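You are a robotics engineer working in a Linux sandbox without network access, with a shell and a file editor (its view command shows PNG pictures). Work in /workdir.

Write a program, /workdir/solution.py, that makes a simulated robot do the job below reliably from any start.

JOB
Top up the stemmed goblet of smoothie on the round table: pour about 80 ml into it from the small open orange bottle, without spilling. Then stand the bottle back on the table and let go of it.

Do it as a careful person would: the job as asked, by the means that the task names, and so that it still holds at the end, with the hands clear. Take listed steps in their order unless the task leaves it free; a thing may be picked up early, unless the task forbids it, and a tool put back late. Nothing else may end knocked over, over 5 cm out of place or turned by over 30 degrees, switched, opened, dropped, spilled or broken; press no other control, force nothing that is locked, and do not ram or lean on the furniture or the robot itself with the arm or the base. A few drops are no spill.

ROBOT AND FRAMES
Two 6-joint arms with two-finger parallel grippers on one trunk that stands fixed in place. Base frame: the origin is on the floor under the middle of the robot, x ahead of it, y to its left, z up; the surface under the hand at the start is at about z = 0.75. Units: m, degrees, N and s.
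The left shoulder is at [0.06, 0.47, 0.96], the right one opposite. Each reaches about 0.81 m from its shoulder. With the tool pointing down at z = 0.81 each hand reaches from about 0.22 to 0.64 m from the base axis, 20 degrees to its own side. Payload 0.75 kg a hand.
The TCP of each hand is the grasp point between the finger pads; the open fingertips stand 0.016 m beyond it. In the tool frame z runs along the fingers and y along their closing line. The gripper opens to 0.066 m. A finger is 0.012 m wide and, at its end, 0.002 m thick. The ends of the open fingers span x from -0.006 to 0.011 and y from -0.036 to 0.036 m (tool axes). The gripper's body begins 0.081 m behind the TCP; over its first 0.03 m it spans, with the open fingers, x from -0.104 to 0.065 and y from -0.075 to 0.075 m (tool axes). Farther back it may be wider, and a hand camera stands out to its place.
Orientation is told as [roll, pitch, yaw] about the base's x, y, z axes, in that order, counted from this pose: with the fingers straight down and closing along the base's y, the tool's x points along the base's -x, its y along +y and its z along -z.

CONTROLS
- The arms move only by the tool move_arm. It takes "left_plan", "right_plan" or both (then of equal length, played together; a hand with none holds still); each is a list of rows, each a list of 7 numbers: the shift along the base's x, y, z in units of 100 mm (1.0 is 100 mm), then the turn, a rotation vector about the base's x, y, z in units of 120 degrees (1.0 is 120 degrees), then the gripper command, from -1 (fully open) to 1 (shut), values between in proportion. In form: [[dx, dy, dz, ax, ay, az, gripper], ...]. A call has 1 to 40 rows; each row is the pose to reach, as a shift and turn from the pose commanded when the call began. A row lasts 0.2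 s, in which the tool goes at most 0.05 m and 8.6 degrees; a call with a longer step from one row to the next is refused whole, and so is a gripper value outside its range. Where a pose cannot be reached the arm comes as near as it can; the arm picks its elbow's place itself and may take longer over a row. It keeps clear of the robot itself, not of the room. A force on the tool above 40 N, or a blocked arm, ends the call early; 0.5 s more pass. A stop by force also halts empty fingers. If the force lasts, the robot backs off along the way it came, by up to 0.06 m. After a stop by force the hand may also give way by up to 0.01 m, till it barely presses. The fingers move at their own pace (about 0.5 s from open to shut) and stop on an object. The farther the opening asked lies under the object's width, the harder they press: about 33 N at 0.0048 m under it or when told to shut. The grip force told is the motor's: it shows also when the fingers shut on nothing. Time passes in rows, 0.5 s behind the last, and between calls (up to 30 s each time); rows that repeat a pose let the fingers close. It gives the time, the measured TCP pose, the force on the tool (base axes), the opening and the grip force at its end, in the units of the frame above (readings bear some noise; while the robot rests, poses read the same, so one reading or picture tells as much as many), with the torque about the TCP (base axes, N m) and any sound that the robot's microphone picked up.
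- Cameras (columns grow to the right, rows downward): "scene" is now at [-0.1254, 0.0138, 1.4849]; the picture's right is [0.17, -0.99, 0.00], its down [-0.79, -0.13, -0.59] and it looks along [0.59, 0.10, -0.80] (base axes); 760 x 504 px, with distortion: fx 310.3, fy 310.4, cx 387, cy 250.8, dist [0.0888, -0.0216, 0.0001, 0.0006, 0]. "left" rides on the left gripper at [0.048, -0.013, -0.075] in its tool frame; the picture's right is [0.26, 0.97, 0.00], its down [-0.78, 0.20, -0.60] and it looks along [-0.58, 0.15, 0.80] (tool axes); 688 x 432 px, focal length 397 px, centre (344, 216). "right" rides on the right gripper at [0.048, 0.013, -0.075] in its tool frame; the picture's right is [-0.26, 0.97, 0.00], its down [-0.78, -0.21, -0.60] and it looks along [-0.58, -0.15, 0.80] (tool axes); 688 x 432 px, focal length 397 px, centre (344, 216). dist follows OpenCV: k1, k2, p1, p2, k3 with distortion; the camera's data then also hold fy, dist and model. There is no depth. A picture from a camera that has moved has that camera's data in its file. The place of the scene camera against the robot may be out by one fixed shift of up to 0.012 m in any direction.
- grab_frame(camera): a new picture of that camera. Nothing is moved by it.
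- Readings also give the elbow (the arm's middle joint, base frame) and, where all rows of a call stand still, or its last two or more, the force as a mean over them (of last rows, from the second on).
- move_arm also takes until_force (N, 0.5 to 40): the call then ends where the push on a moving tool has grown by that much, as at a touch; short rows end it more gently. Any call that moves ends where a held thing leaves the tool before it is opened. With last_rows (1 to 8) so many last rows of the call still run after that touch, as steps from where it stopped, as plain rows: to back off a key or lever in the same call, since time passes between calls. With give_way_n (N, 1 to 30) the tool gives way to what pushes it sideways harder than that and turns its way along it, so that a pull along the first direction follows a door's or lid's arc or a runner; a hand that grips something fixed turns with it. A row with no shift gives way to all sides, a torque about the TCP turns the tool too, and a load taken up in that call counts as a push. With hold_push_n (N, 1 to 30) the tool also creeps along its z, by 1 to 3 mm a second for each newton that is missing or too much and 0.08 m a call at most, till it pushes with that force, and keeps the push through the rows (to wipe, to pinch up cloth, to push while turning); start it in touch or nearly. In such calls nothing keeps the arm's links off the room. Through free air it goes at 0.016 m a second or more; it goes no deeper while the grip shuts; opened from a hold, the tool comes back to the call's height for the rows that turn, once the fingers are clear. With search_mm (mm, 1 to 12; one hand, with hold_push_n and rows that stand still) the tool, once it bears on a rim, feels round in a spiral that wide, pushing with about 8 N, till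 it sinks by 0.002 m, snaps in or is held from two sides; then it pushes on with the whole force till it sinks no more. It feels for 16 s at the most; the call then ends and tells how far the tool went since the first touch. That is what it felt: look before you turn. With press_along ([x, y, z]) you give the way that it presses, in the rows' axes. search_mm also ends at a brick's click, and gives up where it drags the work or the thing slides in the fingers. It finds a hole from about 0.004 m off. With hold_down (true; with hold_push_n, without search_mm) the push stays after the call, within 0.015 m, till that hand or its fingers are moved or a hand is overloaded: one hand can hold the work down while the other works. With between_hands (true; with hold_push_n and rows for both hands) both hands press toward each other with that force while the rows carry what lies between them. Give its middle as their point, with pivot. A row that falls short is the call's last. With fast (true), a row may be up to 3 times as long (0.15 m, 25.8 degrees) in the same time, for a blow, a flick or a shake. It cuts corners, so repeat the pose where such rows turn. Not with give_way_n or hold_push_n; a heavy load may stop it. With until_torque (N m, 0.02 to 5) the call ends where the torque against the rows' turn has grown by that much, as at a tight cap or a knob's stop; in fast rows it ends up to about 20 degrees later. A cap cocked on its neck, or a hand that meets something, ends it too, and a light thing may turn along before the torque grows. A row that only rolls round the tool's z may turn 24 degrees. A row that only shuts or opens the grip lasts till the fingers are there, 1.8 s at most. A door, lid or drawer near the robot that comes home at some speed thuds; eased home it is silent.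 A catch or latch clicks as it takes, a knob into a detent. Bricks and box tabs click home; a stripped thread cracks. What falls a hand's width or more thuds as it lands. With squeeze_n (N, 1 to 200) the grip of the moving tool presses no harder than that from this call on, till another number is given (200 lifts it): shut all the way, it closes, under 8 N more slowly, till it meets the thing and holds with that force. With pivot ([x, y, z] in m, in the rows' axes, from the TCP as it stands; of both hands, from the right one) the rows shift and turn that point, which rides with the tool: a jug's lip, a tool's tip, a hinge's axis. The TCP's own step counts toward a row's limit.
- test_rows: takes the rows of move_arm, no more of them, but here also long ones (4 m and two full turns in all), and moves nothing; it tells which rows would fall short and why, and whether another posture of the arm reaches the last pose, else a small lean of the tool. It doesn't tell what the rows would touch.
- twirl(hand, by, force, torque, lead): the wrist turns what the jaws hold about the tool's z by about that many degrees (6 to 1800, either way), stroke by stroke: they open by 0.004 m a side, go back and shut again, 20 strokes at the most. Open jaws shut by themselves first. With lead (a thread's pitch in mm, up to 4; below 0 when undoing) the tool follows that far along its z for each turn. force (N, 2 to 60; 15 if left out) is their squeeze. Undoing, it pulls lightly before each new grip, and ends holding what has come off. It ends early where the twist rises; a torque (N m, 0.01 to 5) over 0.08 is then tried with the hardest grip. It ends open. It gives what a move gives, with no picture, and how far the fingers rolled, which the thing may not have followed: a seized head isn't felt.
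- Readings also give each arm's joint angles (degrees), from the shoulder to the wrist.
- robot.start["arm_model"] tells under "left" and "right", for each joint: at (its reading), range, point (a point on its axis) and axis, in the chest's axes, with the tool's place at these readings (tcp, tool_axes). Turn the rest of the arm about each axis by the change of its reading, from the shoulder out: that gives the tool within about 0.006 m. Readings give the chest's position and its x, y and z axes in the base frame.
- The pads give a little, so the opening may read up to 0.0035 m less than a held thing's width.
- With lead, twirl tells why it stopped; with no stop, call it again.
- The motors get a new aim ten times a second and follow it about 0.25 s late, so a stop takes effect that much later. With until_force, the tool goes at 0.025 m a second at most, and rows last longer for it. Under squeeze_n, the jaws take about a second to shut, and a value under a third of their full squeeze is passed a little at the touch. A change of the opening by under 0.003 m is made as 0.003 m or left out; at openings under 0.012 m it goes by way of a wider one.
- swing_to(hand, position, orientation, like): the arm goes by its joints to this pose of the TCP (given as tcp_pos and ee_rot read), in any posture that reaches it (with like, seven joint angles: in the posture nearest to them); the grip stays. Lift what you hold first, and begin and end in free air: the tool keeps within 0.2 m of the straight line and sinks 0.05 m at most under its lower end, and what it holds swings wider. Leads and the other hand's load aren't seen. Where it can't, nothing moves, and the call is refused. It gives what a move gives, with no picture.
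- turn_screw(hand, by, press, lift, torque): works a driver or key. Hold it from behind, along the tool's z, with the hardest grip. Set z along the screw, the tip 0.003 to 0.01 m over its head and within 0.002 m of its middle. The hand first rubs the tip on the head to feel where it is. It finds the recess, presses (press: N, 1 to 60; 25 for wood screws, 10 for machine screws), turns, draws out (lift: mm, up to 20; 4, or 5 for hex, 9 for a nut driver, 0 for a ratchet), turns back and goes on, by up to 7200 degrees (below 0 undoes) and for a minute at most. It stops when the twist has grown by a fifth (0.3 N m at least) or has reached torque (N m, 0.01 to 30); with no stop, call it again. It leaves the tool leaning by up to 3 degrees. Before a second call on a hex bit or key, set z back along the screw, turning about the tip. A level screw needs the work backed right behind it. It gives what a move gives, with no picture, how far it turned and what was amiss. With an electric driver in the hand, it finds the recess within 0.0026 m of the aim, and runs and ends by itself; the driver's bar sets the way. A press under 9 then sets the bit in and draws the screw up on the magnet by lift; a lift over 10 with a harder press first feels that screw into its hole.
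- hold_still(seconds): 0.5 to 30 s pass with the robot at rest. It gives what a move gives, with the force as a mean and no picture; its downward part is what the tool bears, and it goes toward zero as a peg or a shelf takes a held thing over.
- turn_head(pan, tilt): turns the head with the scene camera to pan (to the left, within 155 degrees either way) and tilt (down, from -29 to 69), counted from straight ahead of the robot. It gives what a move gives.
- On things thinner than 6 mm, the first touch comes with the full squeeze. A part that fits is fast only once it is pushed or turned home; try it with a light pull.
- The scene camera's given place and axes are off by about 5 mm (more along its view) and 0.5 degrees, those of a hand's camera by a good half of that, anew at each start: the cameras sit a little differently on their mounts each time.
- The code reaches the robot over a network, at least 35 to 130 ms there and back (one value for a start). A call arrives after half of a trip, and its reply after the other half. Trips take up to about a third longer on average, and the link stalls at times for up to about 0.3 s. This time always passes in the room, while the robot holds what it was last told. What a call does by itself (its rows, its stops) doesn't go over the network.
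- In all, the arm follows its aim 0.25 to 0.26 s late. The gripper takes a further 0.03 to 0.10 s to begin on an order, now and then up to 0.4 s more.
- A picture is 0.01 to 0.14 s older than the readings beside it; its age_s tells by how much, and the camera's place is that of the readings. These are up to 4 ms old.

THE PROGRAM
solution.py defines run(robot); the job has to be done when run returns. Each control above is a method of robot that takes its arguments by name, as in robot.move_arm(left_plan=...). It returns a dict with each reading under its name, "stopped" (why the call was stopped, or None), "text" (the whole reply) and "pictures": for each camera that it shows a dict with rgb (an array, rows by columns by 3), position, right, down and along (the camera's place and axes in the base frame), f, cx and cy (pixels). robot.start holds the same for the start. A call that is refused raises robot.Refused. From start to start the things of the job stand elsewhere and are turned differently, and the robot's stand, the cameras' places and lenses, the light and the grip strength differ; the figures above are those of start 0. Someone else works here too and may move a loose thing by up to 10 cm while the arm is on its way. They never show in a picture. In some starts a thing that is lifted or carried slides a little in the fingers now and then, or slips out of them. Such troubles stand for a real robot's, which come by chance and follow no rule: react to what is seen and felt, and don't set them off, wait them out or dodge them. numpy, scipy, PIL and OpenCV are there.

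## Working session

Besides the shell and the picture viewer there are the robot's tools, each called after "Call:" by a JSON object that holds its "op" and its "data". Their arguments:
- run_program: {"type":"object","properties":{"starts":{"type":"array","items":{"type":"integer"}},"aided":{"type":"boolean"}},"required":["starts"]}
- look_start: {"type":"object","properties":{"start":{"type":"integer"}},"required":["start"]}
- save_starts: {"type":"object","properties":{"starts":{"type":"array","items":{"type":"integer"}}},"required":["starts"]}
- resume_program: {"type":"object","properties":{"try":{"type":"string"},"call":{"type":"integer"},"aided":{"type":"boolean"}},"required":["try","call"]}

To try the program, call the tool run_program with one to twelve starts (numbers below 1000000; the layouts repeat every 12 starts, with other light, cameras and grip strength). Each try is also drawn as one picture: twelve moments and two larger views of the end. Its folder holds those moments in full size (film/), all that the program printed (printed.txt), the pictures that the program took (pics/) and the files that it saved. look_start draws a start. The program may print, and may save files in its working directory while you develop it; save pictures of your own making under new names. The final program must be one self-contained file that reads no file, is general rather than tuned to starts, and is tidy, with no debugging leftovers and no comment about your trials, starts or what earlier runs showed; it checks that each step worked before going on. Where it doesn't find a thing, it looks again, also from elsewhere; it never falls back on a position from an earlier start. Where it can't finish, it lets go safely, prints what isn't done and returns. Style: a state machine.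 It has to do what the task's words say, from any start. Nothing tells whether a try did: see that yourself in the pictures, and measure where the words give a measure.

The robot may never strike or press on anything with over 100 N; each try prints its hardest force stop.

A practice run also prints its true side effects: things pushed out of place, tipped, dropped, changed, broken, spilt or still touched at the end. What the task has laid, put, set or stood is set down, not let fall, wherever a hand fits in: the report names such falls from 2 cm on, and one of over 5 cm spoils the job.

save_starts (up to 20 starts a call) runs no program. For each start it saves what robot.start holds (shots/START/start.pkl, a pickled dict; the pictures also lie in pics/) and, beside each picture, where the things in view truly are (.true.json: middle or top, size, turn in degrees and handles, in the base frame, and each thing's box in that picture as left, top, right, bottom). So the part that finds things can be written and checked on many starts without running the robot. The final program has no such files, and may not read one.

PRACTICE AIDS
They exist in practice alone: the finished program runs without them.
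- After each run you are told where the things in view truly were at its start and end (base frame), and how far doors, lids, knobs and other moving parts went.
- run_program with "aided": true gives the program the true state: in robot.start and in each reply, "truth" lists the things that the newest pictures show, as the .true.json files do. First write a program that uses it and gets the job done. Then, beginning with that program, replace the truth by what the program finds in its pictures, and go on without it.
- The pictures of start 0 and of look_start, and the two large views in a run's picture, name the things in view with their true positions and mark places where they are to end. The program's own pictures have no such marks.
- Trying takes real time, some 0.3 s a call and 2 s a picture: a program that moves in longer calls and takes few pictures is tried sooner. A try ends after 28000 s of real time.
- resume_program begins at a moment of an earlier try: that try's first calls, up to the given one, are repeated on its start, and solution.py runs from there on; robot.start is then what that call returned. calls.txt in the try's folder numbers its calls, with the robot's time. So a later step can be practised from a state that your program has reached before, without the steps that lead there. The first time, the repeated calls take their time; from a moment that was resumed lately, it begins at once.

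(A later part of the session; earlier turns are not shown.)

```bash
cd /workdir && cat src/10_view.py src/20_bottle.py src/22_goblet.py
```

```text
# ---------------------------------------------------------------- pictures

YELLOW, RED = 1, 2  # colour channels; channel 0 is the brightness
PALE_YELLOW = np.array([0.5, 0.5, -1.0])  # weights of the channels: bright, yellow and not red


class View:
    """A picture with its camera. Colours are logarithms (G, G/B, R/G), so that their
    differences don't depend on exposure or colour cast; hidden places read as NaN."""

    def __init__(self, picture):
        self.origin = np.array(picture["position"], float)
        self.axes = np.array([picture[key] for key in ("right", "down", "along")], float)
        self.focal = np.array([picture["f"], picture.get("fy", picture["f"])])
        self.centre = np.array([picture["cx"], picture["cy"]]) - 0.5
        self.distortion = picture.get("dist")
        red, green, blue = np.log(np.asarray(picture["rgb"], np.float32) + 12).transpose(2, 0, 1)
        self.colours = np.dstack([green, green - blue, red - green])
        self.usual = np.median(self.colours[::4, ::4], axis=(0, 1))
        self.hidden = np.zeros(green.shape, np.uint8)
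        self.blurred = {}

    def pixels(self, points):
        local = (points - self.origin) @ self.axes.T
        depth = np.maximum(local[..., 2], 1e-3)
        x, y = local[..., 0] / depth, local[..., 1] / depth
        if self.distortion is not None:
            k1, k2, p1, p2, k3 = self.distortion
            r2 = np.minimum(x * x + y * y, 3.0)
            gain = 1 + r2 * (k1 + r2 * (k2 + r2 * k3))
            x, y = (x * gain + 2 * p1 * x * y + p2 * (r2 + 2 * x * x),
                    y * gain + 2 * p2 * x * y + p1 * (r2 + 2 * y * y))
        return np.stack([x, y], axis=-1) * self.focal + self.centre

    def anchor(self, seen, known, height):
        """Correct the camera's pose so that a thing as it was seen comes to lie where it is known to be."""
        correction = turn_onto(seen.axis, known.axis)
        self.origin = known.point(height) + correction @ (self.origin - seen.point(height))
        self.axes = self.axes @ correction.T

    def hide(self, points):
        """Leave out what lies within the outline of these points."""
        hull = cv2.convexHull(np.clip(self.pixels(points), -5000, 5000).astype(np.int32).reshape(-1, 2))
        cv2.fillConvexPoly(self.hidden, hull, 1)
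        cv2.polylines(self.hidden, [hull], True, 1, 7)
        self.blurred = {}

    def hide_thing(self, thing, height, radius):
        self.hide(np.vstack([self.ring(thing, end, radius, np.arange(0, 360, 20))[0] for end in (0.0, height)]))

    def colour(self, points, blur):
        if blur not in self.blurred:
            shown = (1.0 - self.hidden[..., None]).astype(np.float32)
            weight = cv2.GaussianBlur(shown, (0, 0), blur)[..., None]
            image = cv2.GaussianBlur(self.colours * shown, (0, 0), blur) / np.maximum(weight, 1e-6)
            image[self.hidden > 0] = np.nan
            self.blurred[blur] = image
        where = np.clip(self.pixels(points), -9, 9999).astype(np.float32)
        values = cv2.remap(self.blurred[blur], where.reshape(-1, where.shape[-2], 2), None, cv2.INTER_LINEAR,
                           borderMode=cv2.BORDER_CONSTANT, borderValue=(np.nan,) * 3)
        return values.reshape(points.shape)

    def sides(self, points, tangents, blur, gap=0.0):
        """The colours to the left and right of a curve, facing along its tangents."""
        rays = points - self.origin
        reach = gap + (1.0 + 1.2 * blur) * np.sqrt(dot(rays, rays)) / self.focal[0]
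        step = unit(np.cross(tangents, rays)) * reach
        return self.colour(points + step, blur), self.colour(points - step, blur)

    def facing(self, thing):
        """Directions square to a thing's axis: toward the camera, and to the camera's right."""
        toward = self.origin - thing.foot
        toward = toward - dot(toward, thing.axis) * thing.axis
        return unit(toward), np.cross(thing.axis, unit(toward)), np.sqrt(dot(toward, toward))

    def ring(self, thing, height, radius, angles):
        """Points and tangents of a circle round a thing; angle 0 is nearest to the camera."""
        toward, right, _ = self.facing(thing)
        cos, sin = np.cos(np.radians(angles))[:, None], np.sin(np.radians(angles))[:, None]
        return thing.point(height) + radius * (cos * toward + sin * right), cos * right - sin * toward

    def flanks(self, thing, heights, radii):
        """Points and tangents of a thing's two side outlines, with its inside to their left."""
        toward, right, distance = self.facing(thing)
        slopes = np.gradient(radii, heights)[:, None]
        heights, radii = heights[:, None], radii[:, None]
        above = dot(self.origin - thing.foot, thing.axis) - heights
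        cos = np.clip((radii + slopes * above) / distance, -0.99, 0.99)
        points, tangents = [], []
        for side in (1, -1):
            outward = cos * toward + side * np.sqrt(1 - cos ** 2) * right
            points.append(thing.point(heights) + radii * outward)
            tangents.append(side * (thing.axis + slopes * outward))
        return np.concatenate(points, axis=-2), np.concatenate(tangents, axis=-2)


def support(contrast, scale, unseen=0.0):
    """How well a curve's contrasts bear a guess out, from -1 to 1."""
    return np.mean(np.nan_to_num(contrast / (np.abs(contrast) + scale), nan=unseen), axis=-1)


def best_fit(score, spread, blurs, groups=4, rounds=25, crowd=32):
    """Maximise score(offsets, blur) within +-spread, from coarse to fine. Separate groups of guesses
    evolve side by side (differential evolution), so that one false edge can't draw them all."""
    random = np.random.default_rng(0)
    spread = np.asarray(spread, float)
    group = np.arange(groups)[:, None]
    offsets = random.triangular(-1, 0, 1, (groups, 10 * crowd, len(spread))) * spread
    for blur in blurs:
        scores = score(offsets.reshape(-1, len(spread)), blur).reshape(groups, -1)
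        for done in range(rounds):
            order = np.argsort(-scores)[:, :crowd]
            offsets, scores = offsets[group, order], scores[group, order]
            a, b = offsets[group, random.integers(crowd, size=(2, groups, crowd))]
            leaders = offsets[group, random.integers(crowd // 4, size=(groups, crowd))]
            trials = offsets + random.uniform(0.4, 1.0, (groups, crowd, 1)) * (leaders - offsets + a - b)
            if done < 3:
                trials += random.normal(0, 0.01 * blur, trials.shape) * spread
            trials = np.clip(trials, -spread, spread)
            results = score(trials.reshape(-1, len(spread)), blur).reshape(groups, -1)
            better = results > scores
            if done == 0:
                better[:, crowd // 4:] = True
            offsets[better], scores[better] = trials[better], results[better]
    return offsets.reshape(-1, len(spread))[np.argmax(scores)], float(np.max(scores))


def varied(thing, offsets, pivot):
    """A thing shifted by offsets[0:3], leant by offsets[3:5] about the point at height pivot and spun by offsets[5]."""
    across = unit(np.cross(thing.axis, thing.front))
    axis = unit(thing.axis + np.radians(offsets[..., 3:5]) @ np.array([across, np.cross(thing.axis, across)]))
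    front, spin = unit(thing.front - dot(thing.front, axis) * axis), np.radians(offsets[..., 5:6])
    return Thing(thing.point(pivot) + offsets[..., :3] - pivot * axis, axis,
                 np.cos(spin) * front + np.sin(spin) * np.cross(axis, front))


def fit(score, guess, pivot, blurs, shift, lean, sight=np.zeros(3), spin=0.0, extra=0.0, **effort):
    """The thing near a guess, and one more number, that maximise score(thing, number, blur); and that score.
    The thing may be off by shift to any side, and farther by the vector sight."""
    limits = np.diag([*np.broadcast_to(shift, 3), lean, lean, spin, extra])
    limits[:3, :3] += np.outer(unit(sight), sight)

    def likely(tried, blur):
        offsets = tried[:, None] @ limits
        return score(varied(guess, offsets, pivot), offsets[..., 6:], blur) - 0.01 * np.sum(tried[:, :5] ** 2, axis=1)

    best, quality = best_fit(likely, np.ones(7), blurs, **effort)
    return varied(guess, best @ limits, pivot), best[6] * extra, quality


def find_on_table(score, height, needed):
    """The upright thing anywhere within reach that maximises score(thing, blur); None if it scores too low."""
    def best_of(xs, ys, blur):
        feet = np.array([[x, y, height] for x in xs for y in ys])
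        scores = score(Thing(feet[:, None]), blur)
        return [(feet[i], scores[i]) for i in np.argsort(-scores)[:8]]

    near = np.arange(-0.008, 0.0081, 0.001)
    rough = best_of(np.arange(0.17, 0.85, 0.006), np.arange(-0.35, 0.42, 0.006), 1.0)
    foot, quality = max((best_of(x + near, y + near, 0.5)[0] for (x, y, _), _ in rough), key=lambda found: found[1])
    return Thing(foot) if quality > needed else None


def finger_face(side, opening):
    return np.insert(FINGER_FACE, 1, side * opening / 2, axis=1)


def hide_fingers(view, pose, opening):
    for side in (1, -1):
        face = finger_face(side, opening)
        face[[0, 3]] += (face[[0, 3]] - face[[1, 2]]) * [[1.3], [2.2]]
        back = face + np.outer([0.025, 0.002, 0.002, 0.025], [0, side, 0])
        view.hide(pose.at + np.vstack([face, back]) @ pose.axes.T)


def fit_camera_mount(view, pose, opening):
    """How far a hand camera sits off its told place (tool axes), by where the fingertips show."""
    points, tangents = [], []
    for side in (1, -1):
        face = finger_face(side, opening)[::side]
        for a, b in zip(face, face[1:]):
            points += [a + share * (b - a) for share in np.linspace(0.1, 0.9, 9)]
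            tangents += [b - a] * 9
    points, tangents = np.array(points), np.array(tangents) @ pose.axes.T

    def score(offsets, blur):
        inside, outside = view.sides(pose.at + (points - offsets[:, None]) @ pose.axes.T, tangents, blur)
        return support((outside - inside) @ [1.0, 0.0, 1.0], 0.6) - 1000 * np.sum(offsets ** 2, axis=1)

    return best_fit(score, [0.008] * 3, (2.0, 0.8), rounds=15)


# ---------------------------------------------------------------- the bottle in the pictures

def bottle_radius(heights):
    return np.interp(heights, BOTTLE_HEIGHTS, BOTTLE_RADII)


def lip_of(bottle):
    """The lowest point of a tipped bottle's mouth."""
    return bottle.point(BOTTLE_TOP) + LIP_RADIUS * unit(bottle.axis[2] * bottle.axis - UP)


def orange_rays(view, middle, within, count=120):
    """Sight lines through the borders of the orange patches round a point."""
    yellow = cv2.GaussianBlur(view.colours[..., YELLOW], (0, 0), 1.0) - view.usual[YELLOW]
    red = cv2.GaussianBlur(view.colours[..., RED], (0, 0), 1.0) - view.usual[RED]
    patches = ((yellow > 0.35) & (yellow > 0.15 + 0.6 * red) & (view.hidden == 0)).astype(np.uint8)
    patches = cv2.morphologyEx(patches, cv2.MORPH_OPEN, np.ones((3, 3), np.uint8))
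    rows, columns = np.nonzero(patches > cv2.erode(patches, np.ones((5, 5), np.uint8)))
    rays = unit(np.c_[(np.c_[columns, rows] - view.centre) / view.focal, np.ones(len(rows))] @ view.axes)
    rays = rays[np.linalg.norm(np.cross(rays, middle - view.origin), axis=1) < within]
    return np.random.default_rng(0).permutation(rays)[:count]


def orange_covered(view, bottle, rays, blur):
    """The share of these sight lines that meet the bottle."""
    if len(rays) == 0:
        return np.zeros(len(bottle.foot))
    start = view.origin - bottle.foot
    rise, level = dot(rays, bottle.axis), dot(start, bottle.axis)
    along = (rise * level - dot(rays, start)) / np.maximum(1 - rise ** 2, 1e-6)
    height = (level + along * rise)[..., 0]
    off = np.abs(dot(start, unit(np.cross(rays, bottle.axis))))[..., 0]
    beyond = np.maximum(off - BOTTLE_RADIUS, np.abs(height - BOTTLE_TOP / 2) - 0.7 * BOTTLE_TOP)
    return np.mean(1 / (1 + np.maximum(beyond, 0) / (0.001 * blur)), axis=-1)


def outline_support(view, bottle, blur):
    heights = np.linspace(0.008, LABEL_TOP, 20)
    inside, outside = view.sides(*view.flanks(bottle, heights, bottle_radius(heights)), blur)
    change = inside - outside
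    change[..., YELLOW] = np.maximum(change[..., YELLOW], -0.15)
    clean = np.clip((view.usual[YELLOW] + 0.6 - outside[..., YELLOW]) / 0.3, 0, 1)
    return support(clean * np.sqrt(change ** 2 @ [0.5, 1.0, 1.0]), 0.15, unseen=0.35 / blur)


def shoulder_support(view, bottle, blur):
    heights = np.linspace(0.088, 0.122, 10)
    points, tangents = view.flanks(bottle, heights, bottle_radius(heights))
    change = view.colour(points, blur) - view.sides(points, tangents, blur)[1]
    return support(np.linalg.norm(change, axis=-1), 0.15, unseen=0.25 / blur)


def band_support(view, bottle, blur):
    """The orange band along the label's top."""
    toward, right, distance = view.facing(bottle)
    arc = np.arccos(np.minimum(BOTTLE_RADIUS / distance, 1)) * np.linspace(-0.8, 0.8, 15)[:, None]
    points = bottle.point(BAND_HEIGHT) + BOTTLE_RADIUS * (np.cos(arc) * toward + np.sin(arc) * right)
    below, low, high, above = (view.colour(points + rise * BAND_WIDTH * bottle.axis, blur)[..., YELLOW]
                               for rise in (-0.7, -0.3, 0.3, 0.7))
    return (support((low + high) / 2 - view.usual[YELLOW] - 0.15, 0.3, unseen=0.15 / blur)
            + support(np.maximum(low - below, 0) + np.maximum(high - above, 0), 0.5, unseen=0.15 / blur)) / 2


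def collar_support(view, bottle, blur):
    points, tangents = view.ring(bottle, COLLAR_HEIGHT, COLLAR_RADIUS, np.linspace(-88, 88, 26))
    beside = np.maximum(*view.sides(points, tangents, blur, gap=0.0012))
    return support((view.colour(points, blur) - beside)[..., YELLOW], 0.3, unseen=0.2 / blur)


def panel_borders():
    """Places (angle, height) along the borders of the label's white panels, and the way the border runs there."""
    places, ways = [], []
    for left, right, low, high in LABEL_PANELS:
        corners = np.array([[left, low], [right, low], [right, high], [left, high], [left, low]])
        for a, b in zip(corners, corners[1:]):
            count = 8 if a[1] == b[1] else int((high - low) / 0.005)
            places += [a + (b - a) * (i + 1) / (count + 1) for i in range(count)]
            ways += [np.sign(b - a)] * count
    return np.array(places), np.array(ways)


PANEL_PLACES, PANEL_WAYS = panel_borders()


def label_support(view, bottle, blur):
    angles = np.radians(PANEL_PLACES[:, :1])
    outward = np.cos(angles) * bottle.front + np.sin(angles) * np.cross(bottle.axis, bottle.front)
    points = bottle.point(PANEL_PLACES[:, 1:]) + BOTTLE_RADIUS * outward
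    tangents = PANEL_WAYS[:, :1] * np.cross(bottle.axis, outward) + PANEL_WAYS[:, 1:] * bottle.axis
    change = np.subtract(*view.sides(points, tangents, blur)) @ [0.0, -1.0, -1.0]
    weight = np.clip(dot(outward, unit(view.origin - points))[..., 0] / 0.5, 0, 1) * np.isfinite(change)
    return np.nansum(weight * change / (np.abs(change) + 0.7), axis=-1) / (weight.sum(axis=-1) + 5)


def shape_support(view, bottle, blur):
    return (0.38 * outline_support(view, bottle, blur) + 0.12 * shoulder_support(view, bottle, blur)
            + 0.25 * band_support(view, bottle, blur) + 0.25 * collar_support(view, bottle, blur))


def bottle_support(view, bottle, blur):
    return (shape_support(view, bottle, blur) + label_support(view, bottle, blur)) / 2


def track_bottle(view, guess, shift, lean, depth):
    """The bottle close to a guess in a view from the side, and how well it fits.
    Its distance may be off by the share depth."""
    bottle, _, quality = fit(lambda tried, _, blur: bottle_support(view, tried, blur), guess, LABEL_TOP,
                             (4.0, 2.0, 1.0), shift, lean, depth * (guess.point(LABEL_TOP) - view.origin), spin=20.0)
    return bottle, quality


def track_held(view, pose, guess):
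    """The bottle between the fingers, in the tool's frame, however it has slid; and how well it fits."""
    view.origin, view.axes = (view.origin - pose.at) @ pose.axes, view.axes @ pose.axes

    def score(bottle, _, blur):
        return bottle_support(view, bottle, blur) - 3 * bottle.axis[:, 0, 1] ** 2

    bottle, _, quality = fit(score, guess, 0.06, (4.0, 2.0, 1.0), [0.03, 0.003, 0.012], 15.0, spin=25.0, groups=6)
    return bottle, quality


def fit_bottle(view, guess, shift, lean):
    """As track_bottle, for a rough guess that doesn't know which way the label faces."""
    rays = orange_rays(view, guess.point(BOTTLE_TOP / 2), BOTTLE_TOP / 2 + np.max(shift) / 2)

    def score(bottle, _, blur):
        return 0.8 * shape_support(view, bottle, blur) + 0.2 * orange_covered(view, bottle, rays, blur)

    rough = fit(score, guess, LABEL_TOP, (4.0, 2.0), shift, lean, groups=8)[0]
    spun = varied(rough, np.outer(np.arange(0.0, 360.0, 3.0), np.eye(6)[5])[:, None], LABEL_TOP)
    scores = label_support(view, spun, 6.0)
    peaks = [i for i in np.argsort(-scores) if scores[i] == np.roll(scores, 8 - i)[:17].max()][:3]
    bottle, _ = max((track_bottle(view, rough._replace(front=spun.front[i, 0]), 0.004, 6.0, 0.15) for i in peaks),
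                    key=lambda found: found[1])
    return track_bottle(view, bottle, 0.004, 5.0, 0.1)


def mouth_support(view, bottle, blur):
    """The collar as it shows from the mouth's side: a ring, yellower than the room and paler than the juice."""
    points, tangents = view.ring(bottle, COLLAR_HEIGHT, COLLAR_TOP_RADIUS, np.linspace(-165, 165, 40))
    ring, inner, outer = (np.minimum(colour - view.usual, [np.inf, 0.33, np.inf]) @ [0.4, 1.0, -1.5]
                          for colour in (view.colour(points, blur), *view.sides(points, tangents, blur, gap=0.001)))
    return (support(ring - inner, 0.25) + 2 * support(ring - outer, 0.25)) / 3


def fit_mouth(near, far, anchor, guess, shift):
    """The tipped bottle close to a guess, by a near and a far view at once, and how clearly both show its collar.
    The two cameras agree on the upright line through anchor, but may be turned against each other about it."""
    rays = [orange_rays(view, guess.point(LABEL_TOP), BOTTLE_TOP / 2 + shift, 50) for view in (near, far)]

    def skewed(bottle, skew):
        spin = np.radians(skew) * UP
        return Thing(bottle.foot + np.cross(spin, bottle.foot - anchor), unit(bottle.axis + np.cross(spin, bottle.axis)))

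    def score(bottle, skew, blur):
        close = skewed(bottle, skew)
        return (0.4 * (mouth_support(near, close, blur) + mouth_support(far, bottle, blur / 2))
                + 0.1 * (orange_covered(near, close, rays[0], blur) + orange_covered(far, bottle, rays[1], blur))
                - 1e-4 * skew[:, 0, 0] ** 2)

    bottle, skew, _ = fit(score, guess, COLLAR_HEIGHT, (1.6, 0.8), shift, 6.0, extra=12.0, groups=round(400 * shift))
    clearness = [mouth_support(near, skewed(bottle, skew), 0.7), mouth_support(far, bottle, 0.7)]
    return bottle, float(np.sqrt(np.prod(np.maximum(clearness, 0))))


def bottle_from_afar(view, bottle, blur):
    """From above, however full: orange within the label's top, the outline round it and the collar over it."""
    inside = view.colour(view.ring(bottle, 0.07, 0.013, np.arange(0, 360, 36))[0], blur) - view.usual
    orange = support(np.minimum(inside[..., YELLOW], 3 * inside[..., RED] + 0.3), 0.2)
    return np.maximum(orange, 0) * (mouth_support(view, bottle, blur) + 0.6 * outline_support(view, bottle, 1.0))


def bottle_in_glare(view, bottle, blur):
    """As bottle_from_afar, where the picture is so bright that orange shows as yellow."""
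    inside = view.colour(view.ring(bottle, 0.095, 0.013, np.arange(0, 360, 36))[0], blur) - view.usual
    return np.maximum(support(inside[..., YELLOW] - 0.15, 0.1), 0) * shape_support(view, bottle, 2 * blur)


def find_bottle(view):
    return (find_on_table(lambda thing, blur: bottle_from_afar(view, thing, blur), TABLE_Z, 0.42)
            or find_on_table(lambda thing, blur: bottle_in_glare(view, thing, blur), TABLE_Z, 0.23))


def lid_from_afar(view, lid, blur):
    inside, outside = (view.colour(view.ring(lid, LID_HEIGHT, share * LID_RADIUS, np.arange(0, 360, 30))[0], blur)
                       for share in (0.6, 2.0))
    return support(np.minimum((inside - outside)[..., YELLOW], 2 * (outside - inside)[..., RED]), 0.3)


def find_lid(view):
    return find_on_table(lambda thing, blur: lid_from_afar(view, thing, blur), TABLE_Z, 0.3)
# ---------------------------------------------------------------- the goblet in the pictures

def bowl_radius(heights):
    return np.interp(heights, BOWL_HEIGHTS, BOWL_RADII)


def volume_between(low, high):
    return 1e6 * np.pi * np.mean((bowl_radius(np.linspace(low, high, 50)) - BOWL_WALL) ** 2) * (high - low)


def rim_support(view, goblet, blur):
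    """The rim is a thin line, mostly dark, that differs from what lies on both its sides."""
    points, tangents = view.ring(goblet, RIM_HEIGHT, RIM_RADIUS, np.arange(0, 360, 9))
    line = view.colour(points, blur)
    inner, outer = (line - side for side in view.sides(points, tangents, blur, gap=0.0005))
    return support(np.sqrt(np.maximum(dot(inner, outer)[..., 0], 0)), 0.15, unseen=0.1 / max(blur, 1))


def edge_support(view, points, tangents, blur):
    change = np.subtract(*view.sides(points, tangents, blur))
    return support(np.linalg.norm(change, axis=-1), 0.15, unseen=0.3 / blur)


def surface_support(view, goblet, level, blur):
    """The edge of the smoothie's surface, on the far side, where it is clearest."""
    points, tangents = view.ring(goblet, level, bowl_radius(level) - BOWL_WALL, np.arange(75, 290, 6))
    return support(np.subtract(*view.sides(points, tangents, blur)) @ PALE_YELLOW, 0.6)


def smoothie_support(view, goblet, level, blur):
    """The smoothie as a pale patch that stands out from all round it."""
    inside, outside = (view.colour(view.ring(goblet, height, radius, np.arange(0, 360, 30))[0], blur) @ PALE_YELLOW
                       for height, radius in ((level, 0.022), (level - 0.008, 0.06)))
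    return support(np.sort(inside - outside)[..., :9], 0.3)


def goblet_support(view, goblet, level, blur):
    low, high = np.linspace(0.05, 0.078, 12), np.linspace(0.11, 0.166, 14)
    underside = np.subtract(*view.sides(*view.flanks(goblet, low, bowl_radius(low)), blur)) @ PALE_YELLOW
    return (0.25 * surface_support(view, goblet, level, blur) + 0.15 * smoothie_support(view, goblet, level, blur)
            + 0.24 * rim_support(view, goblet, blur) + 0.12 * support(underside, 0.15)
            + 0.12 * edge_support(view, *view.flanks(goblet, high, bowl_radius(high)), blur)
            + 0.12 * edge_support(view, *view.ring(goblet, 0.002, FOOT_RADIUS, np.arange(0, 360, 9)), blur))


def fit_goblet(view, guess, level, shift):
    """The goblet near a guess in a close view, and how well it fits."""
    def score(goblet, rise, blur):
        return goblet_support(view, goblet, level + rise, blur)

    rough = fit(score, guess, level, (4.0, 2.0), shift, 12.0, extra=0.015, groups=6)[0]
    goblet, _, quality = fit(score, rough, level, (2.0, 1.2, 0.8), 0.005, 6.0,
                             0.1 * (rough.point(level) - view.origin), extra=0.015, groups=6)
    return goblet, quality


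def read_level(view, goblet):
    """The height of the smoothie above the goblet's foot, and how clearly it shows."""
    levels = np.arange(0.06, 0.15, 0.0001)
    scores = surface_support(view, goblet, levels[:, None, None], 1.0)
    return levels[np.argmax(scores)], float(np.max(scores))


def goblet_from_afar(view, goblet, level, blur):
    return (0.35 * smoothie_support(view, goblet, level, blur) + 0.25 * surface_support(view, goblet, level, blur)
            + 0.4 * rim_support(view, goblet, blur))


def find_goblet(view, level):
    return find_on_table(lambda thing, blur: goblet_from_afar(view, thing, level, blur), MAT_Z, 0.37)
```

```bash
cd /workdir && ls runs | tail -12; ls runs/034_start3 runs/034_start3/film; cat runs/034_start3/printed.txt; cat dev/c4.py dev/trace.py; grep -n "STATE\|Setback" runs/034_start3/trace.txt | head -60
```

```text
033_start3
033_start32
033_start34
033_start8
034_start10
034_start12
034_start20
034_start25
034_start26
034_start3
034_start32
034_start8
runs/034_start3:
calls.pkl
calls.txt
film
film.png
log.pkl
pics
printed.txt
solution.py
trace.txt

runs/034_start3/film:
00_0s.png
01_84s.png
02_146s.png
03_215s.png
04_315s.png
05_391s.png
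06_439s.png
07_455s.png
08_467s.png
09_480s.png
10_491s.png
11_549s.png
LINE_UP: the goblet isn't where it was
POUR: the bottle has slid too far in the fingers
LINE_UP: the bottle has slid too far in the fingers
LIFT: the bottle has slid too far in the fingers
Poured about 79 ml.
import pickle,sys,numpy as np
C=pickle.load(open(f'../runs/{int(sys.argv[1]):03d}_start{sys.argv[2]}/calls.pkl','rb'))
for tag,name,kw,r in C:
    if float(sys.argv[3])<=r['clock']<=float(sys.argv[4]) and name!='turn_head':
        t=[(t['centre'],t.get('tilt')) for t in r.get('truth') or [] if 'bottle' in t['name']]
        print(r['clock'],tag,len(kw.get('right_plan',[])),np.round(np.array(r['right_tcp_pos'])*1000).astype(int),round(r['right_ee_rot'][1]),r['right_opening'],round(r['right_finger_force']),np.round(r['right_force']).astype(int),*t,(r['stopped'] or '')[:50],r.get('heard',''))
# ---- development only: tracing
TR=[]
def say(*a): TR.append(' '.join(str(x) for x in a))
SPY=[None]; JOB=[None]; Q=[]
def _wrapf(name):
    f=globals()[name]
    def g(*a,**k):
        r=f(*a,**k); Q.append(np.round(r[-1],2).tolist())
        if LOG: LOG[-1]['notes'][name]=(tuple(r[0]) if isinstance(r[0],Thing) else r[0],r[-1],[(v.origin.copy(),v.axes.copy()) for v in a if isinstance(v,View)],next((tuple(x) for x in a if isinstance(x,Thing)),None))
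        return r
    globals()[name]=g
for _n in ('track_bottle','track_held','fit_goblet','read_level','fit_mouth'): _wrapf(_n)
def _true_lip(j):
    T=j.robot.truth
    if 'goblet' not in T: return None
    b=j.held.carried_by(j.right.pose); t=np.radians(T['smoothie bottle']['tilt']); a=unit(flat(b.axis))*np.sin(t)+UP*np.cos(t)
    return Thing(np.array(T['smoothie bottle']['centre'])-0.074*a-np.array(T['goblet']['centre'])-0.084*UP,a)
CHEAT=False
def _wrapm(name):
    f=getattr(Job,name)
    def g(j,*a,**k):
        state=name.upper() in State.__members__
        if state: j.robot.tag=name; say('==',name,j.robot.last['clock'])
        n=len(Q)
        try: return f(j,*a,**k)
        finally:
            R=j.right; q=Q[n:]; del Q[n:]; T=j.robot.truth.get('smoothie bottle'); tt=(T['centre'],T['tilt']) if T else ''
            if LOG: LOG[-1]['notes']['job']={k:(tuple(v) if isinstance(v,tuple) else v) for k,v in vars(j).items() if k not in('robot','left','right','failed') and not isinstance(v,View)}
            if name=='see_standing':
                t=j.standing.seen_from(R.pose); say(' stand',j.standing.point(.058)*1000,np.degrees(j.standing.axis[:2]),'tool',t.point(.058)*1000,q[-1:],tt)
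            elif name=='see_held' and j.held: say(' held',j.held.point(.058)*1000,np.degrees(j.held.axis[1:]),q[-1:],R.opening,tt)
            elif name=='see_lip' and j.held:
                b=j.held.carried_by(R.pose).shifted(j.misread); M=turn('z',heading_of(b.axis)); tr=_true_lip(j)
                say(' lip t',j.robot.last['clock'],'tilt',round(j.tilt,1),round(angle_between(b.axis,UP),1),'ml',round(j.poured(),1),'seen',(lip_of(b)-j.goblet.point(RIM_HEIGHT))@M*1000,'true',lip_of(tr)@M*1000 if tr else '','mis',j.misread@M*1000,q[-1:])
                if CHEAT: j.misread=j.misread+lip_of(tr)-lip_of(b)+j.goblet.point(RIM_HEIGHT)
            elif state and (q or name=='survey'): say(' q',q, *( [j.bottle.foot*1000,j.goblet.foot*1000,j.lid and j.lid.foot*1000] if name=='survey' and j.bottle and j.goblet else [j.heading,j.hold.openings] if name=='reach' else [round(j.level*1000,1)]))
    setattr(Job,name,g)
for _n in [s.name.lower() for s in State if hasattr(Job,s.name.lower())]+['see_standing','see_held','see_lip']: _wrapm(_n)
_run2=run
def run(robot):
    try: _run2(robot)
    finally: open('trace.txt','w').write('\n'.join(TR)+'\n')
```

```bash
cd /workdir && cut -c1-200 runs/034_start3/trace.txt | head -150
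```

```text
== prepare 0.0
== survey 10.1
 q [] [348. -73. 750.] [ 652. -141.  752.] [267. 183. 750.]
== reach 11.7
 q [0.53, 0.45, 0.38, 0.53] 69.0413368556961 (0.04, 0.06)
== grasp 20.4
 stand [343.3 -68.  814.6] [-2.6  2. ] tool [-12.4  -2.1  63.1] [0.49] ([0.351, -0.075, 0.824], 0)
 stand [343.3 -69.5 813.8] [-3.   1.7] tool [-5.1 -1.  26.4] [0.48] ([0.351, -0.075, 0.824], 0)
 stand [344.  -70.  813.3] [-2.7  1.6] tool [-0.5 -1.2 -1.6] [0.4] ([0.351, -0.075, 0.824], 0)
 stand [344.4 -66.5 816.1] [-2.8  1.7] tool [-4.5 -0.2 -0.7] [0.37] ([0.35, -0.074, 0.824], 0)
== lift 40.0
 held [10.8 -1.2  6.6] [ -0.3 -18. ] [0.34] 0.05 ([0.348, -0.074, 0.826], 3)
== lift 43.3
 held [ 8.1  0.2 10.6] [  0.2 -16.6] [0.35] 0.05 ([0.348, -0.073, 0.854], 4)
== lift 46.2
 held [ 8.1  0.2 10.6] [  0.2 -16.6] [0.34] 0.05 ([0.349, -0.073, 0.882], 4)
== lift 48.9
 held [16.9  0.   8. ] [  0.2 -17.4] [0.35] 0.05 ([0.35, -0.073, 0.911], 4)
 held [16.9 -0.8  7. ] [  0.3 -21.4] [0.39] 0.0492 ([0.35, -0.069, 1.048], 15)
== carry 55.3
 held [16.9 -0.8  7. ] [  0.3 -21.4] [0.36] 0.0476 ([0.708, -0.302, 1.058], 18)
== watch 64.2
 q [0.57, 0.54, 0.46] 89.2
== line_up 78.6
 held [21.1  0.3  5.7] [  1.6 -22.5] [0.36] 0.0476 ([0.741, -0.297, 0.937], 44)
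 lip t 85.1 tilt 45.0 48.3 ml 0.0 seen [-101.5   44.6   59.9] true [-110.    37.2   59.1] mis [ 0.4 18.3 -0.8] [0.33]
 held [21.1  0.3  5.7] [  1.6 -22.5] [0.36] 0.0476 ([0.746, -0.233, 0.946], 44)
 lip t 91.3 tilt 45.0 48.7 ml 0.0 seen [-62.2   6.9  67.9] true [-66.5   2.9  68.1] mis [-4.4 14.5 -1.5] [0.34]
 held [25.7 -0.9  1.4] [ -0.1 -19.4] [0.37] 0.0476 ([0.728, -0.2, 0.946], 44)
 lip t 96.0 tilt 45.0 45.9 ml 0.0 seen [-30.5  -1.9  69.4] true [-37.6  -7.7  65.1] mis [-4.7 14.4 -1.5] [0.38]
== recover 96.0
 held [25.7 -0.9  1.4] [ -0.1 -19.4] [0.37] 0.0476 ([0.728, -0.2, 0.946], 44)
== carry 111.6
 held [25.7 -0.9  1.4] [ -0.1 -19.4] [0.36] 0.0476 ([0.716, -0.3, 1.032], 16)
== watch 113.2
 q [0.57, 0.55, 0.47] 88.9
== line_up 126.9
 held [25.7 -0.9  1.4] [ -0.1 -19.4] [0.36] 0.0476 ([0.741, -0.29, 0.94], 44)
 lip t 133.5 tilt 45.0 46.3 ml 0.0 seen [-102.3   29.7   62.7] true [-108.    21.    62.1] mis [ 0.4 14.2 -1.6] [0.28]
 held [25.7 -0.9  1.4] [ -0.1 -19.4] [0.36] 0.0476 ([0.739, -0.233, 0.943], 44)
 lip t 139.8 tilt 45.0 46.4 ml 0.0 seen [-59.1   4.7  65. ] true [-63.   -1.   64.1] mis [-1.7 10.9 -2.3] [0.35]
 held [25.7 -0.9  1.4] [ -0.1 -19.4] [0.37] 0.0476 ([0.724, -0.203, 0.942], 44)
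 lip t 144.3 tilt 45.0 45.9 ml 0.0 seen [-27.9  -1.2  64.4] true [-31.1  -3.9  62.1] mis [-1.  11.1 -2.5] [0.34]
== pour 144.3
 held [25.7 -0.9  1.4] [ -0.1 -19.4] [0.38] 0.0476 ([0.717, -0.199, 0.939], 47)
 lip t 147.6 tilt 49.0 49.3 ml -2.2 seen [-19.1  -0.7  58.4] true [-21.2  -3.5  57.8] mis [-2.8 10.4 -1.8] [0.32]
 held [25.7 -0.9  1.4] [ -0.1 -19.4] [0.37] 0.0476 ([0.716, -0.2, 0.948], 51)
 lip t 150.7 tilt 53.0 53.7 ml -3.9 seen [-14.6  -2.   61. ] true [-18.   -2.4  61.1] mis [-2.1  8.3 -2.3] [0.31]
 held [25.7 -0.9  1.4] [ -0.1 -19.4] [0.37] 0.0476 ([0.711, -0.201, 0.95], 55)
 lip t 154.0 tilt 57.0 57.5 ml -3.9 seen [-9.1  0.5 58.5] true [-13.7   0.2  58.3] mis [-1.   7.6 -2.3] [0.3]
 held [25.7 -0.9  1.4] [ -0.1 -19.4] [0.36] 0.0476 ([0.711, -0.201, 0.951], 56)
 lip t 157.0 tilt 59.0 58.8 ml -4.7 seen [-11.4   2.8  59.2] true [-13.2  -0.   59.1] mis [-4.   9.9 -1.4] [0.31]
 held [25.7 -0.9  1.4] [ -0.1 -19.4] [0.36] 0.0476 ([0.712, -0.2, 0.956], 59)
 lip t 159.8 tilt 61.0 61.2 ml -4.7 seen [-9.9 -2.4 61.7] true [-11.7  -2.5  61.4] mis [-3.6  7.1 -0.3] [0.33]
 held [25.7 -0.9  1.4] [ -0.1 -19.4] [0.36] 0.0476 ([0.71, -0.2, 0.955], 60)
 lip t 162.8 tilt 63.0 62.4 ml -5.2 seen [-8.4  2.6 58.4] true [-9.3  0.  57.1] mis [-4.5 10.4 -1.3] [0.33]
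 held [25.7 -0.9  1.4] [ -0.1 -19.4] [0.37] 0.0476 ([0.711, -0.199, 0.961], 63)
 lip t 165.7 tilt 65.0 65.1 ml -8.1 seen [-6.1  1.  61. ] true [-8.8 -1.7 60.3] mis [-3.8  9.9 -0.4] [0.36]
 held [25.7 -0.9  1.4] [ -0.1 -19.4] [0.36] 0.0476 ([0.712, -0.2, 0.962], 64)
 lip t 168.6 tilt 67.0 67.2 ml -8.1 seen [-8.4 -1.6 60. ] true [-9.6 -2.7 58.8] mis [-4.6  8.2 -0.7] [0.31]
 held [25.7 -0.9  1.4] [ -0.1 -19.4] [0.36] 0.0476 ([0.711, -0.201, 0.965], 66)
 lip t 171.3 tilt 69.0 68.1 ml -8.6 seen [-7.6  0.1 59.6] true [-9.  -0.5 59.8] mis [-4.1  9.2 -2.4] [0.34]
 held [25.7 -0.9  1.4] [ -0.1 -19.4] [0.36] 0.0476 ([0.71, -0.201, 0.966], 68)
 lip t 174.3 tilt 71.0 70.4 ml -8.1 seen [-6.3  0.1 57.7] true [-8.2 -0.6 57.9] mis [-4.7  8.6 -1.7] [0.32]
 held [25.7 -0.9  1.4] [ -0.1 -19.4] [0.36] 0.0476 ([0.709, -0.199, 0.967], 69)
 lip t 177.1 tilt 73.0 72.1 ml -8.6 seen [-4.  -0.3 56.8] true [-5.8 -1.6 57.6] mis [-4.   8.5 -1.5] [0.31]
 held [25.7 -0.9  1.4] [ -0.1 -19.4] [0.35] 0.0476 ([0.708, -0.198, 0.968], 72)
 lip t 179.9 tilt 75.0 74.1 ml -8.1 seen [-2.9  0.3 55.2] true [-4.7 -0.2 54.7] mis [-4.7  8.6 -1.5] [0.31]
 held [27.  -0.6  1.5] [  0.1 -16.9] [0.35] 0.0476 ([0.708, -0.199, 0.969], 73)
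== recover 182.7
 held [25.5 -0.9  1.4] [ -0.  -19.4] [0.36] 0.0476 ([0.712, -0.204, 0.959], 44)
== carry 200.2
 held [18.6 -2.8  7.7] [  1.8 -22.6] [0.36] 0.0476 ([0.713, -0.301, 1.032], 16)
== watch 201.5
 q [0.57, 0.54, 0.46] 88.8
== line_up 215.3
 held [18.6 -2.8  7.7] [  1.8 -22.6] [0.35] 0.0476 ([0.743, -0.291, 0.942], 44)
 lip t 221.8 tilt 45.0 48.6 ml -9.4 seen [-100.1   42.    64.9] true [-108.9   34.5   64.1] mis [ 0.5 19.9 -4.2] [0.34]
 held [18.6 -2.8  7.7] [  1.8 -22.6] [0.36] 0.0476 ([0.748, -0.233, 0.946], 44)
 lip t 227.8 tilt 45.0 49.1 ml -9.4 seen [-63.5   8.1  67.7] true [-69.3   4.1  68.1] mis [-2.5 16.2 -5.2] [0.33]
 held [12.9 -3.2 13.2] [  2.3 -30.1] [0.35] 0.0476 ([0.728, -0.199, 0.945], 42)
== recover 233.9
 held [11.  -4.8 16.8] [  1.7 -28.8] [0.36] 0.0476 ([0.728, -0.199, 0.945], 42)
== bring_back 249.4
 held [11.  -4.8 16.8] [  1.7 -28.8] [0.37] 0.0476 ([0.73, -0.239, 1.028], 16)
== lower 260.6
 held [ 2.1 -5.2 13.2] [  0.1 -27. ] [0.3] 0.0444 ([0.342, -0.087, 1.04], 25)
 held [32.1 -3.8 18.6] [ -0.5 -27.4] [0.29] 0.0436 ([0.32, -0.108, 0.864], 2)
== set_down 267.5
== let_go 276.5
== back_off 278.3
== withdraw 283.6
== survey 289.2
 q [] [326. -98. 750.] [ 652. -138.  752.] [268. 183. 750.]
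== reach 290.3
 q [0.53, 0.49, 0.43, 0.53] 75.4331937003607 (0.04, 0.06)
== grasp 298.6
 stand [320.8 -95.1 813.6] [-2.9  1.8] tool [-15.7  -1.9  60.6] [0.5] ([0.33, -0.1, 0.824], 0)
 stand [322.4 -95.3 814. ] [-3.2  1.2] tool [-5.1 -1.4 27.3] [0.45] ([0.33, -0.1, 0.824], 0)
 stand [322.9 -95.  813.2] [-3.5  0.9] tool [ 1.9 -0.1  1.7] [0.4] ([0.33, -0.1, 0.824], 0)
 stand [323.5 -91.8 816. ] [-3.5  0.8] tool [-1.5 -0.3  2.8] [0.37] ([0.329, -0.099, 0.824], 0)
== lift 314.8
 held [20.8 -0.4 10.5] [  0.3 -15. ] [0.38] 0.0508 ([0.331, -0.097, 0.828], 0)
== lift 317.5
 held [44.9 -0.6 17. ] [  0.3 -15. ] [0.21] 0.0404 ([0.334, -0.087, 0.824], 1)
== recover 320.9
== lower 323.4
 held [44.9 -0.6 17. ] [  0.3 -15. ] [0.28] 0.0404 ([0.334, -0.087, 0.824], 1)
== set_down 323.4
== let_go 328.1
== back_off 329.9
== withdraw 334.4
== survey 340.0
 q [] [328. -87. 750.] [ 652. -138.  752.] [268. 182. 750.]
== reach 341.1
 q [0.52, 0.53, 0.44, 0.53] 76.01802112266925 (0.04, 0.06)
== grasp 349.1
 stand [324.  -81.2 814.2] [-3.3  1.2] tool [-17.6  -3.8  62.2] [0.49] ([0.333, -0.087, 0.824], 0)
 stand [325.  -81.6 814.1] [-3.3  1.2] tool [-12.9   0.6  63.2] [0.47] ([0.333, -0.087, 0.824], 0)
 stand [325.8 -81.9 814.3] [-3.4  0.9] tool [-3.2 -1.1 27.4] [0.44] ([0.333, -0.087, 0.824], 0)
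 stand [325.5 -83.3 812.7] [-3.1  1.2] tool [ 3.5  0.  -1.6] [0.39] ([0.333, -0.087, 0.824], 0)
 stand [326.6 -80.5 815.1] [-2.7  1.2] tool [1.9 0.1 0. ] [0.35] ([0.333, -0.087, 0.825], 0)
== lift 371.0
 held [1.9 0.1 0. ] [ -0.6 -13.2] [0.35] 0.0504 ([0.334, -0.086, 0.851], 0)
== lift 373.4
 held [1.9 0.1 0. ] [ -0.6 -13.2] [0.36] 0.0504 ([0.335, -0.085, 0.88], 0)
== lift 376.0
 held [1.9 0.1 0. ] [ -0.6 -13.2] [0.36] 0.0504 ([0.335, -0.083, 0.907], 0)
== lift 378.6
 held [1.9 0.1 0. ] [ -0.6 -13.2] [0.36] 0.0504 ([0.334, -0.083, 0.935], 1)
 held [1.9 0.1 0. ] [ -0.6 -13.2] [0.34] 0.0504 ([0.334, -0.08, 1.07], 9)
== carry 384.7
 held [1.9 0.1 0. ] [ -0.6 -13.2] [0.37] 0.0504 ([0.713, -0.3, 1.081], 11)
== watch 393.6
 q [0.58, 0.55, 0.47] 89.1
== line_up 406.7
 held [ 2.  -0.2 -1.4] [ -0.4 -15. ] [0.33] 0.0492 ([0.729, -0.3, 0.939], 41)
 lip t 412.9 tilt 45.0 45.3 ml -8.1 seen [-115.5   22.8   63.9] true [-116.2   20.8   64.4] mis [-10.9   6.5  -0.3] [0.35]
 held [ 2.  -0.2 -1.4] [ -0.4 -15. ] [0.33] 0.0492 ([0.727, -0.238, 0.948], 41)
 lip t 419.7 tilt 45.0 44.9 ml -8.1 seen [-61.1   4.   72.6] true [-61.6   0.8  72.4] mis [-10.3   7.6  -0.6] [0.43]
 held [ 2.  -0.2 -1.4] [ -0.4 -15. ] [0.34] 0.0492 ([0.711, -0.202, 0.942], 41)
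 lip t 424.6 tilt 45.0 45.1 ml -8.6 seen [-23.1  -2.2  67.1] true [-24.3  -3.6  66.4] mis [-9.8  6.7 -0.5] [0.43]
== pour 424.6
 held [ 2.  -0.2 -1.4] [ -0.4 -15. ] [0.35] 0.0488 ([0.705, -0.204, 0.943], 44)
 lip t 428.1 tilt 49.0 48.3 ml -8.1 seen [-16.4   3.6  65. ] true [-19.7   1.4  65.1] mis [-8.1 10.1 -0.5] [0.44]
 held [ 2.  -0.2 -1.4] [ -0.4 -15. ] [0.34] 0.0488 ([0.708, -0.204, 0.951], 48)
 lip t 431.1 tilt 53.0 52.7 ml -7.7 seen [-15.    2.2  68.6] true [-18.8  -0.8  68.6] mis [-8.5 10.6  1.2] [0.42]
 held [ 2.9 -0.6 -3.6] [ -0.9 -16. ] [0.34] 0.0488 ([0.708, -0.204, 0.953], 52)
 lip t 434.2 tilt 57.0 56.4 ml -7.7 seen [-14.2   1.   65.1] true [-17.   -0.4  65. ] mis [-8.3  6.2  0.6] [0.43]
 held [ 2.9 -0.6 -3.6] [ -0.9 -16. ] [0.35] 0.0488 ([0.706, -0.203, 0.955], 56)
```

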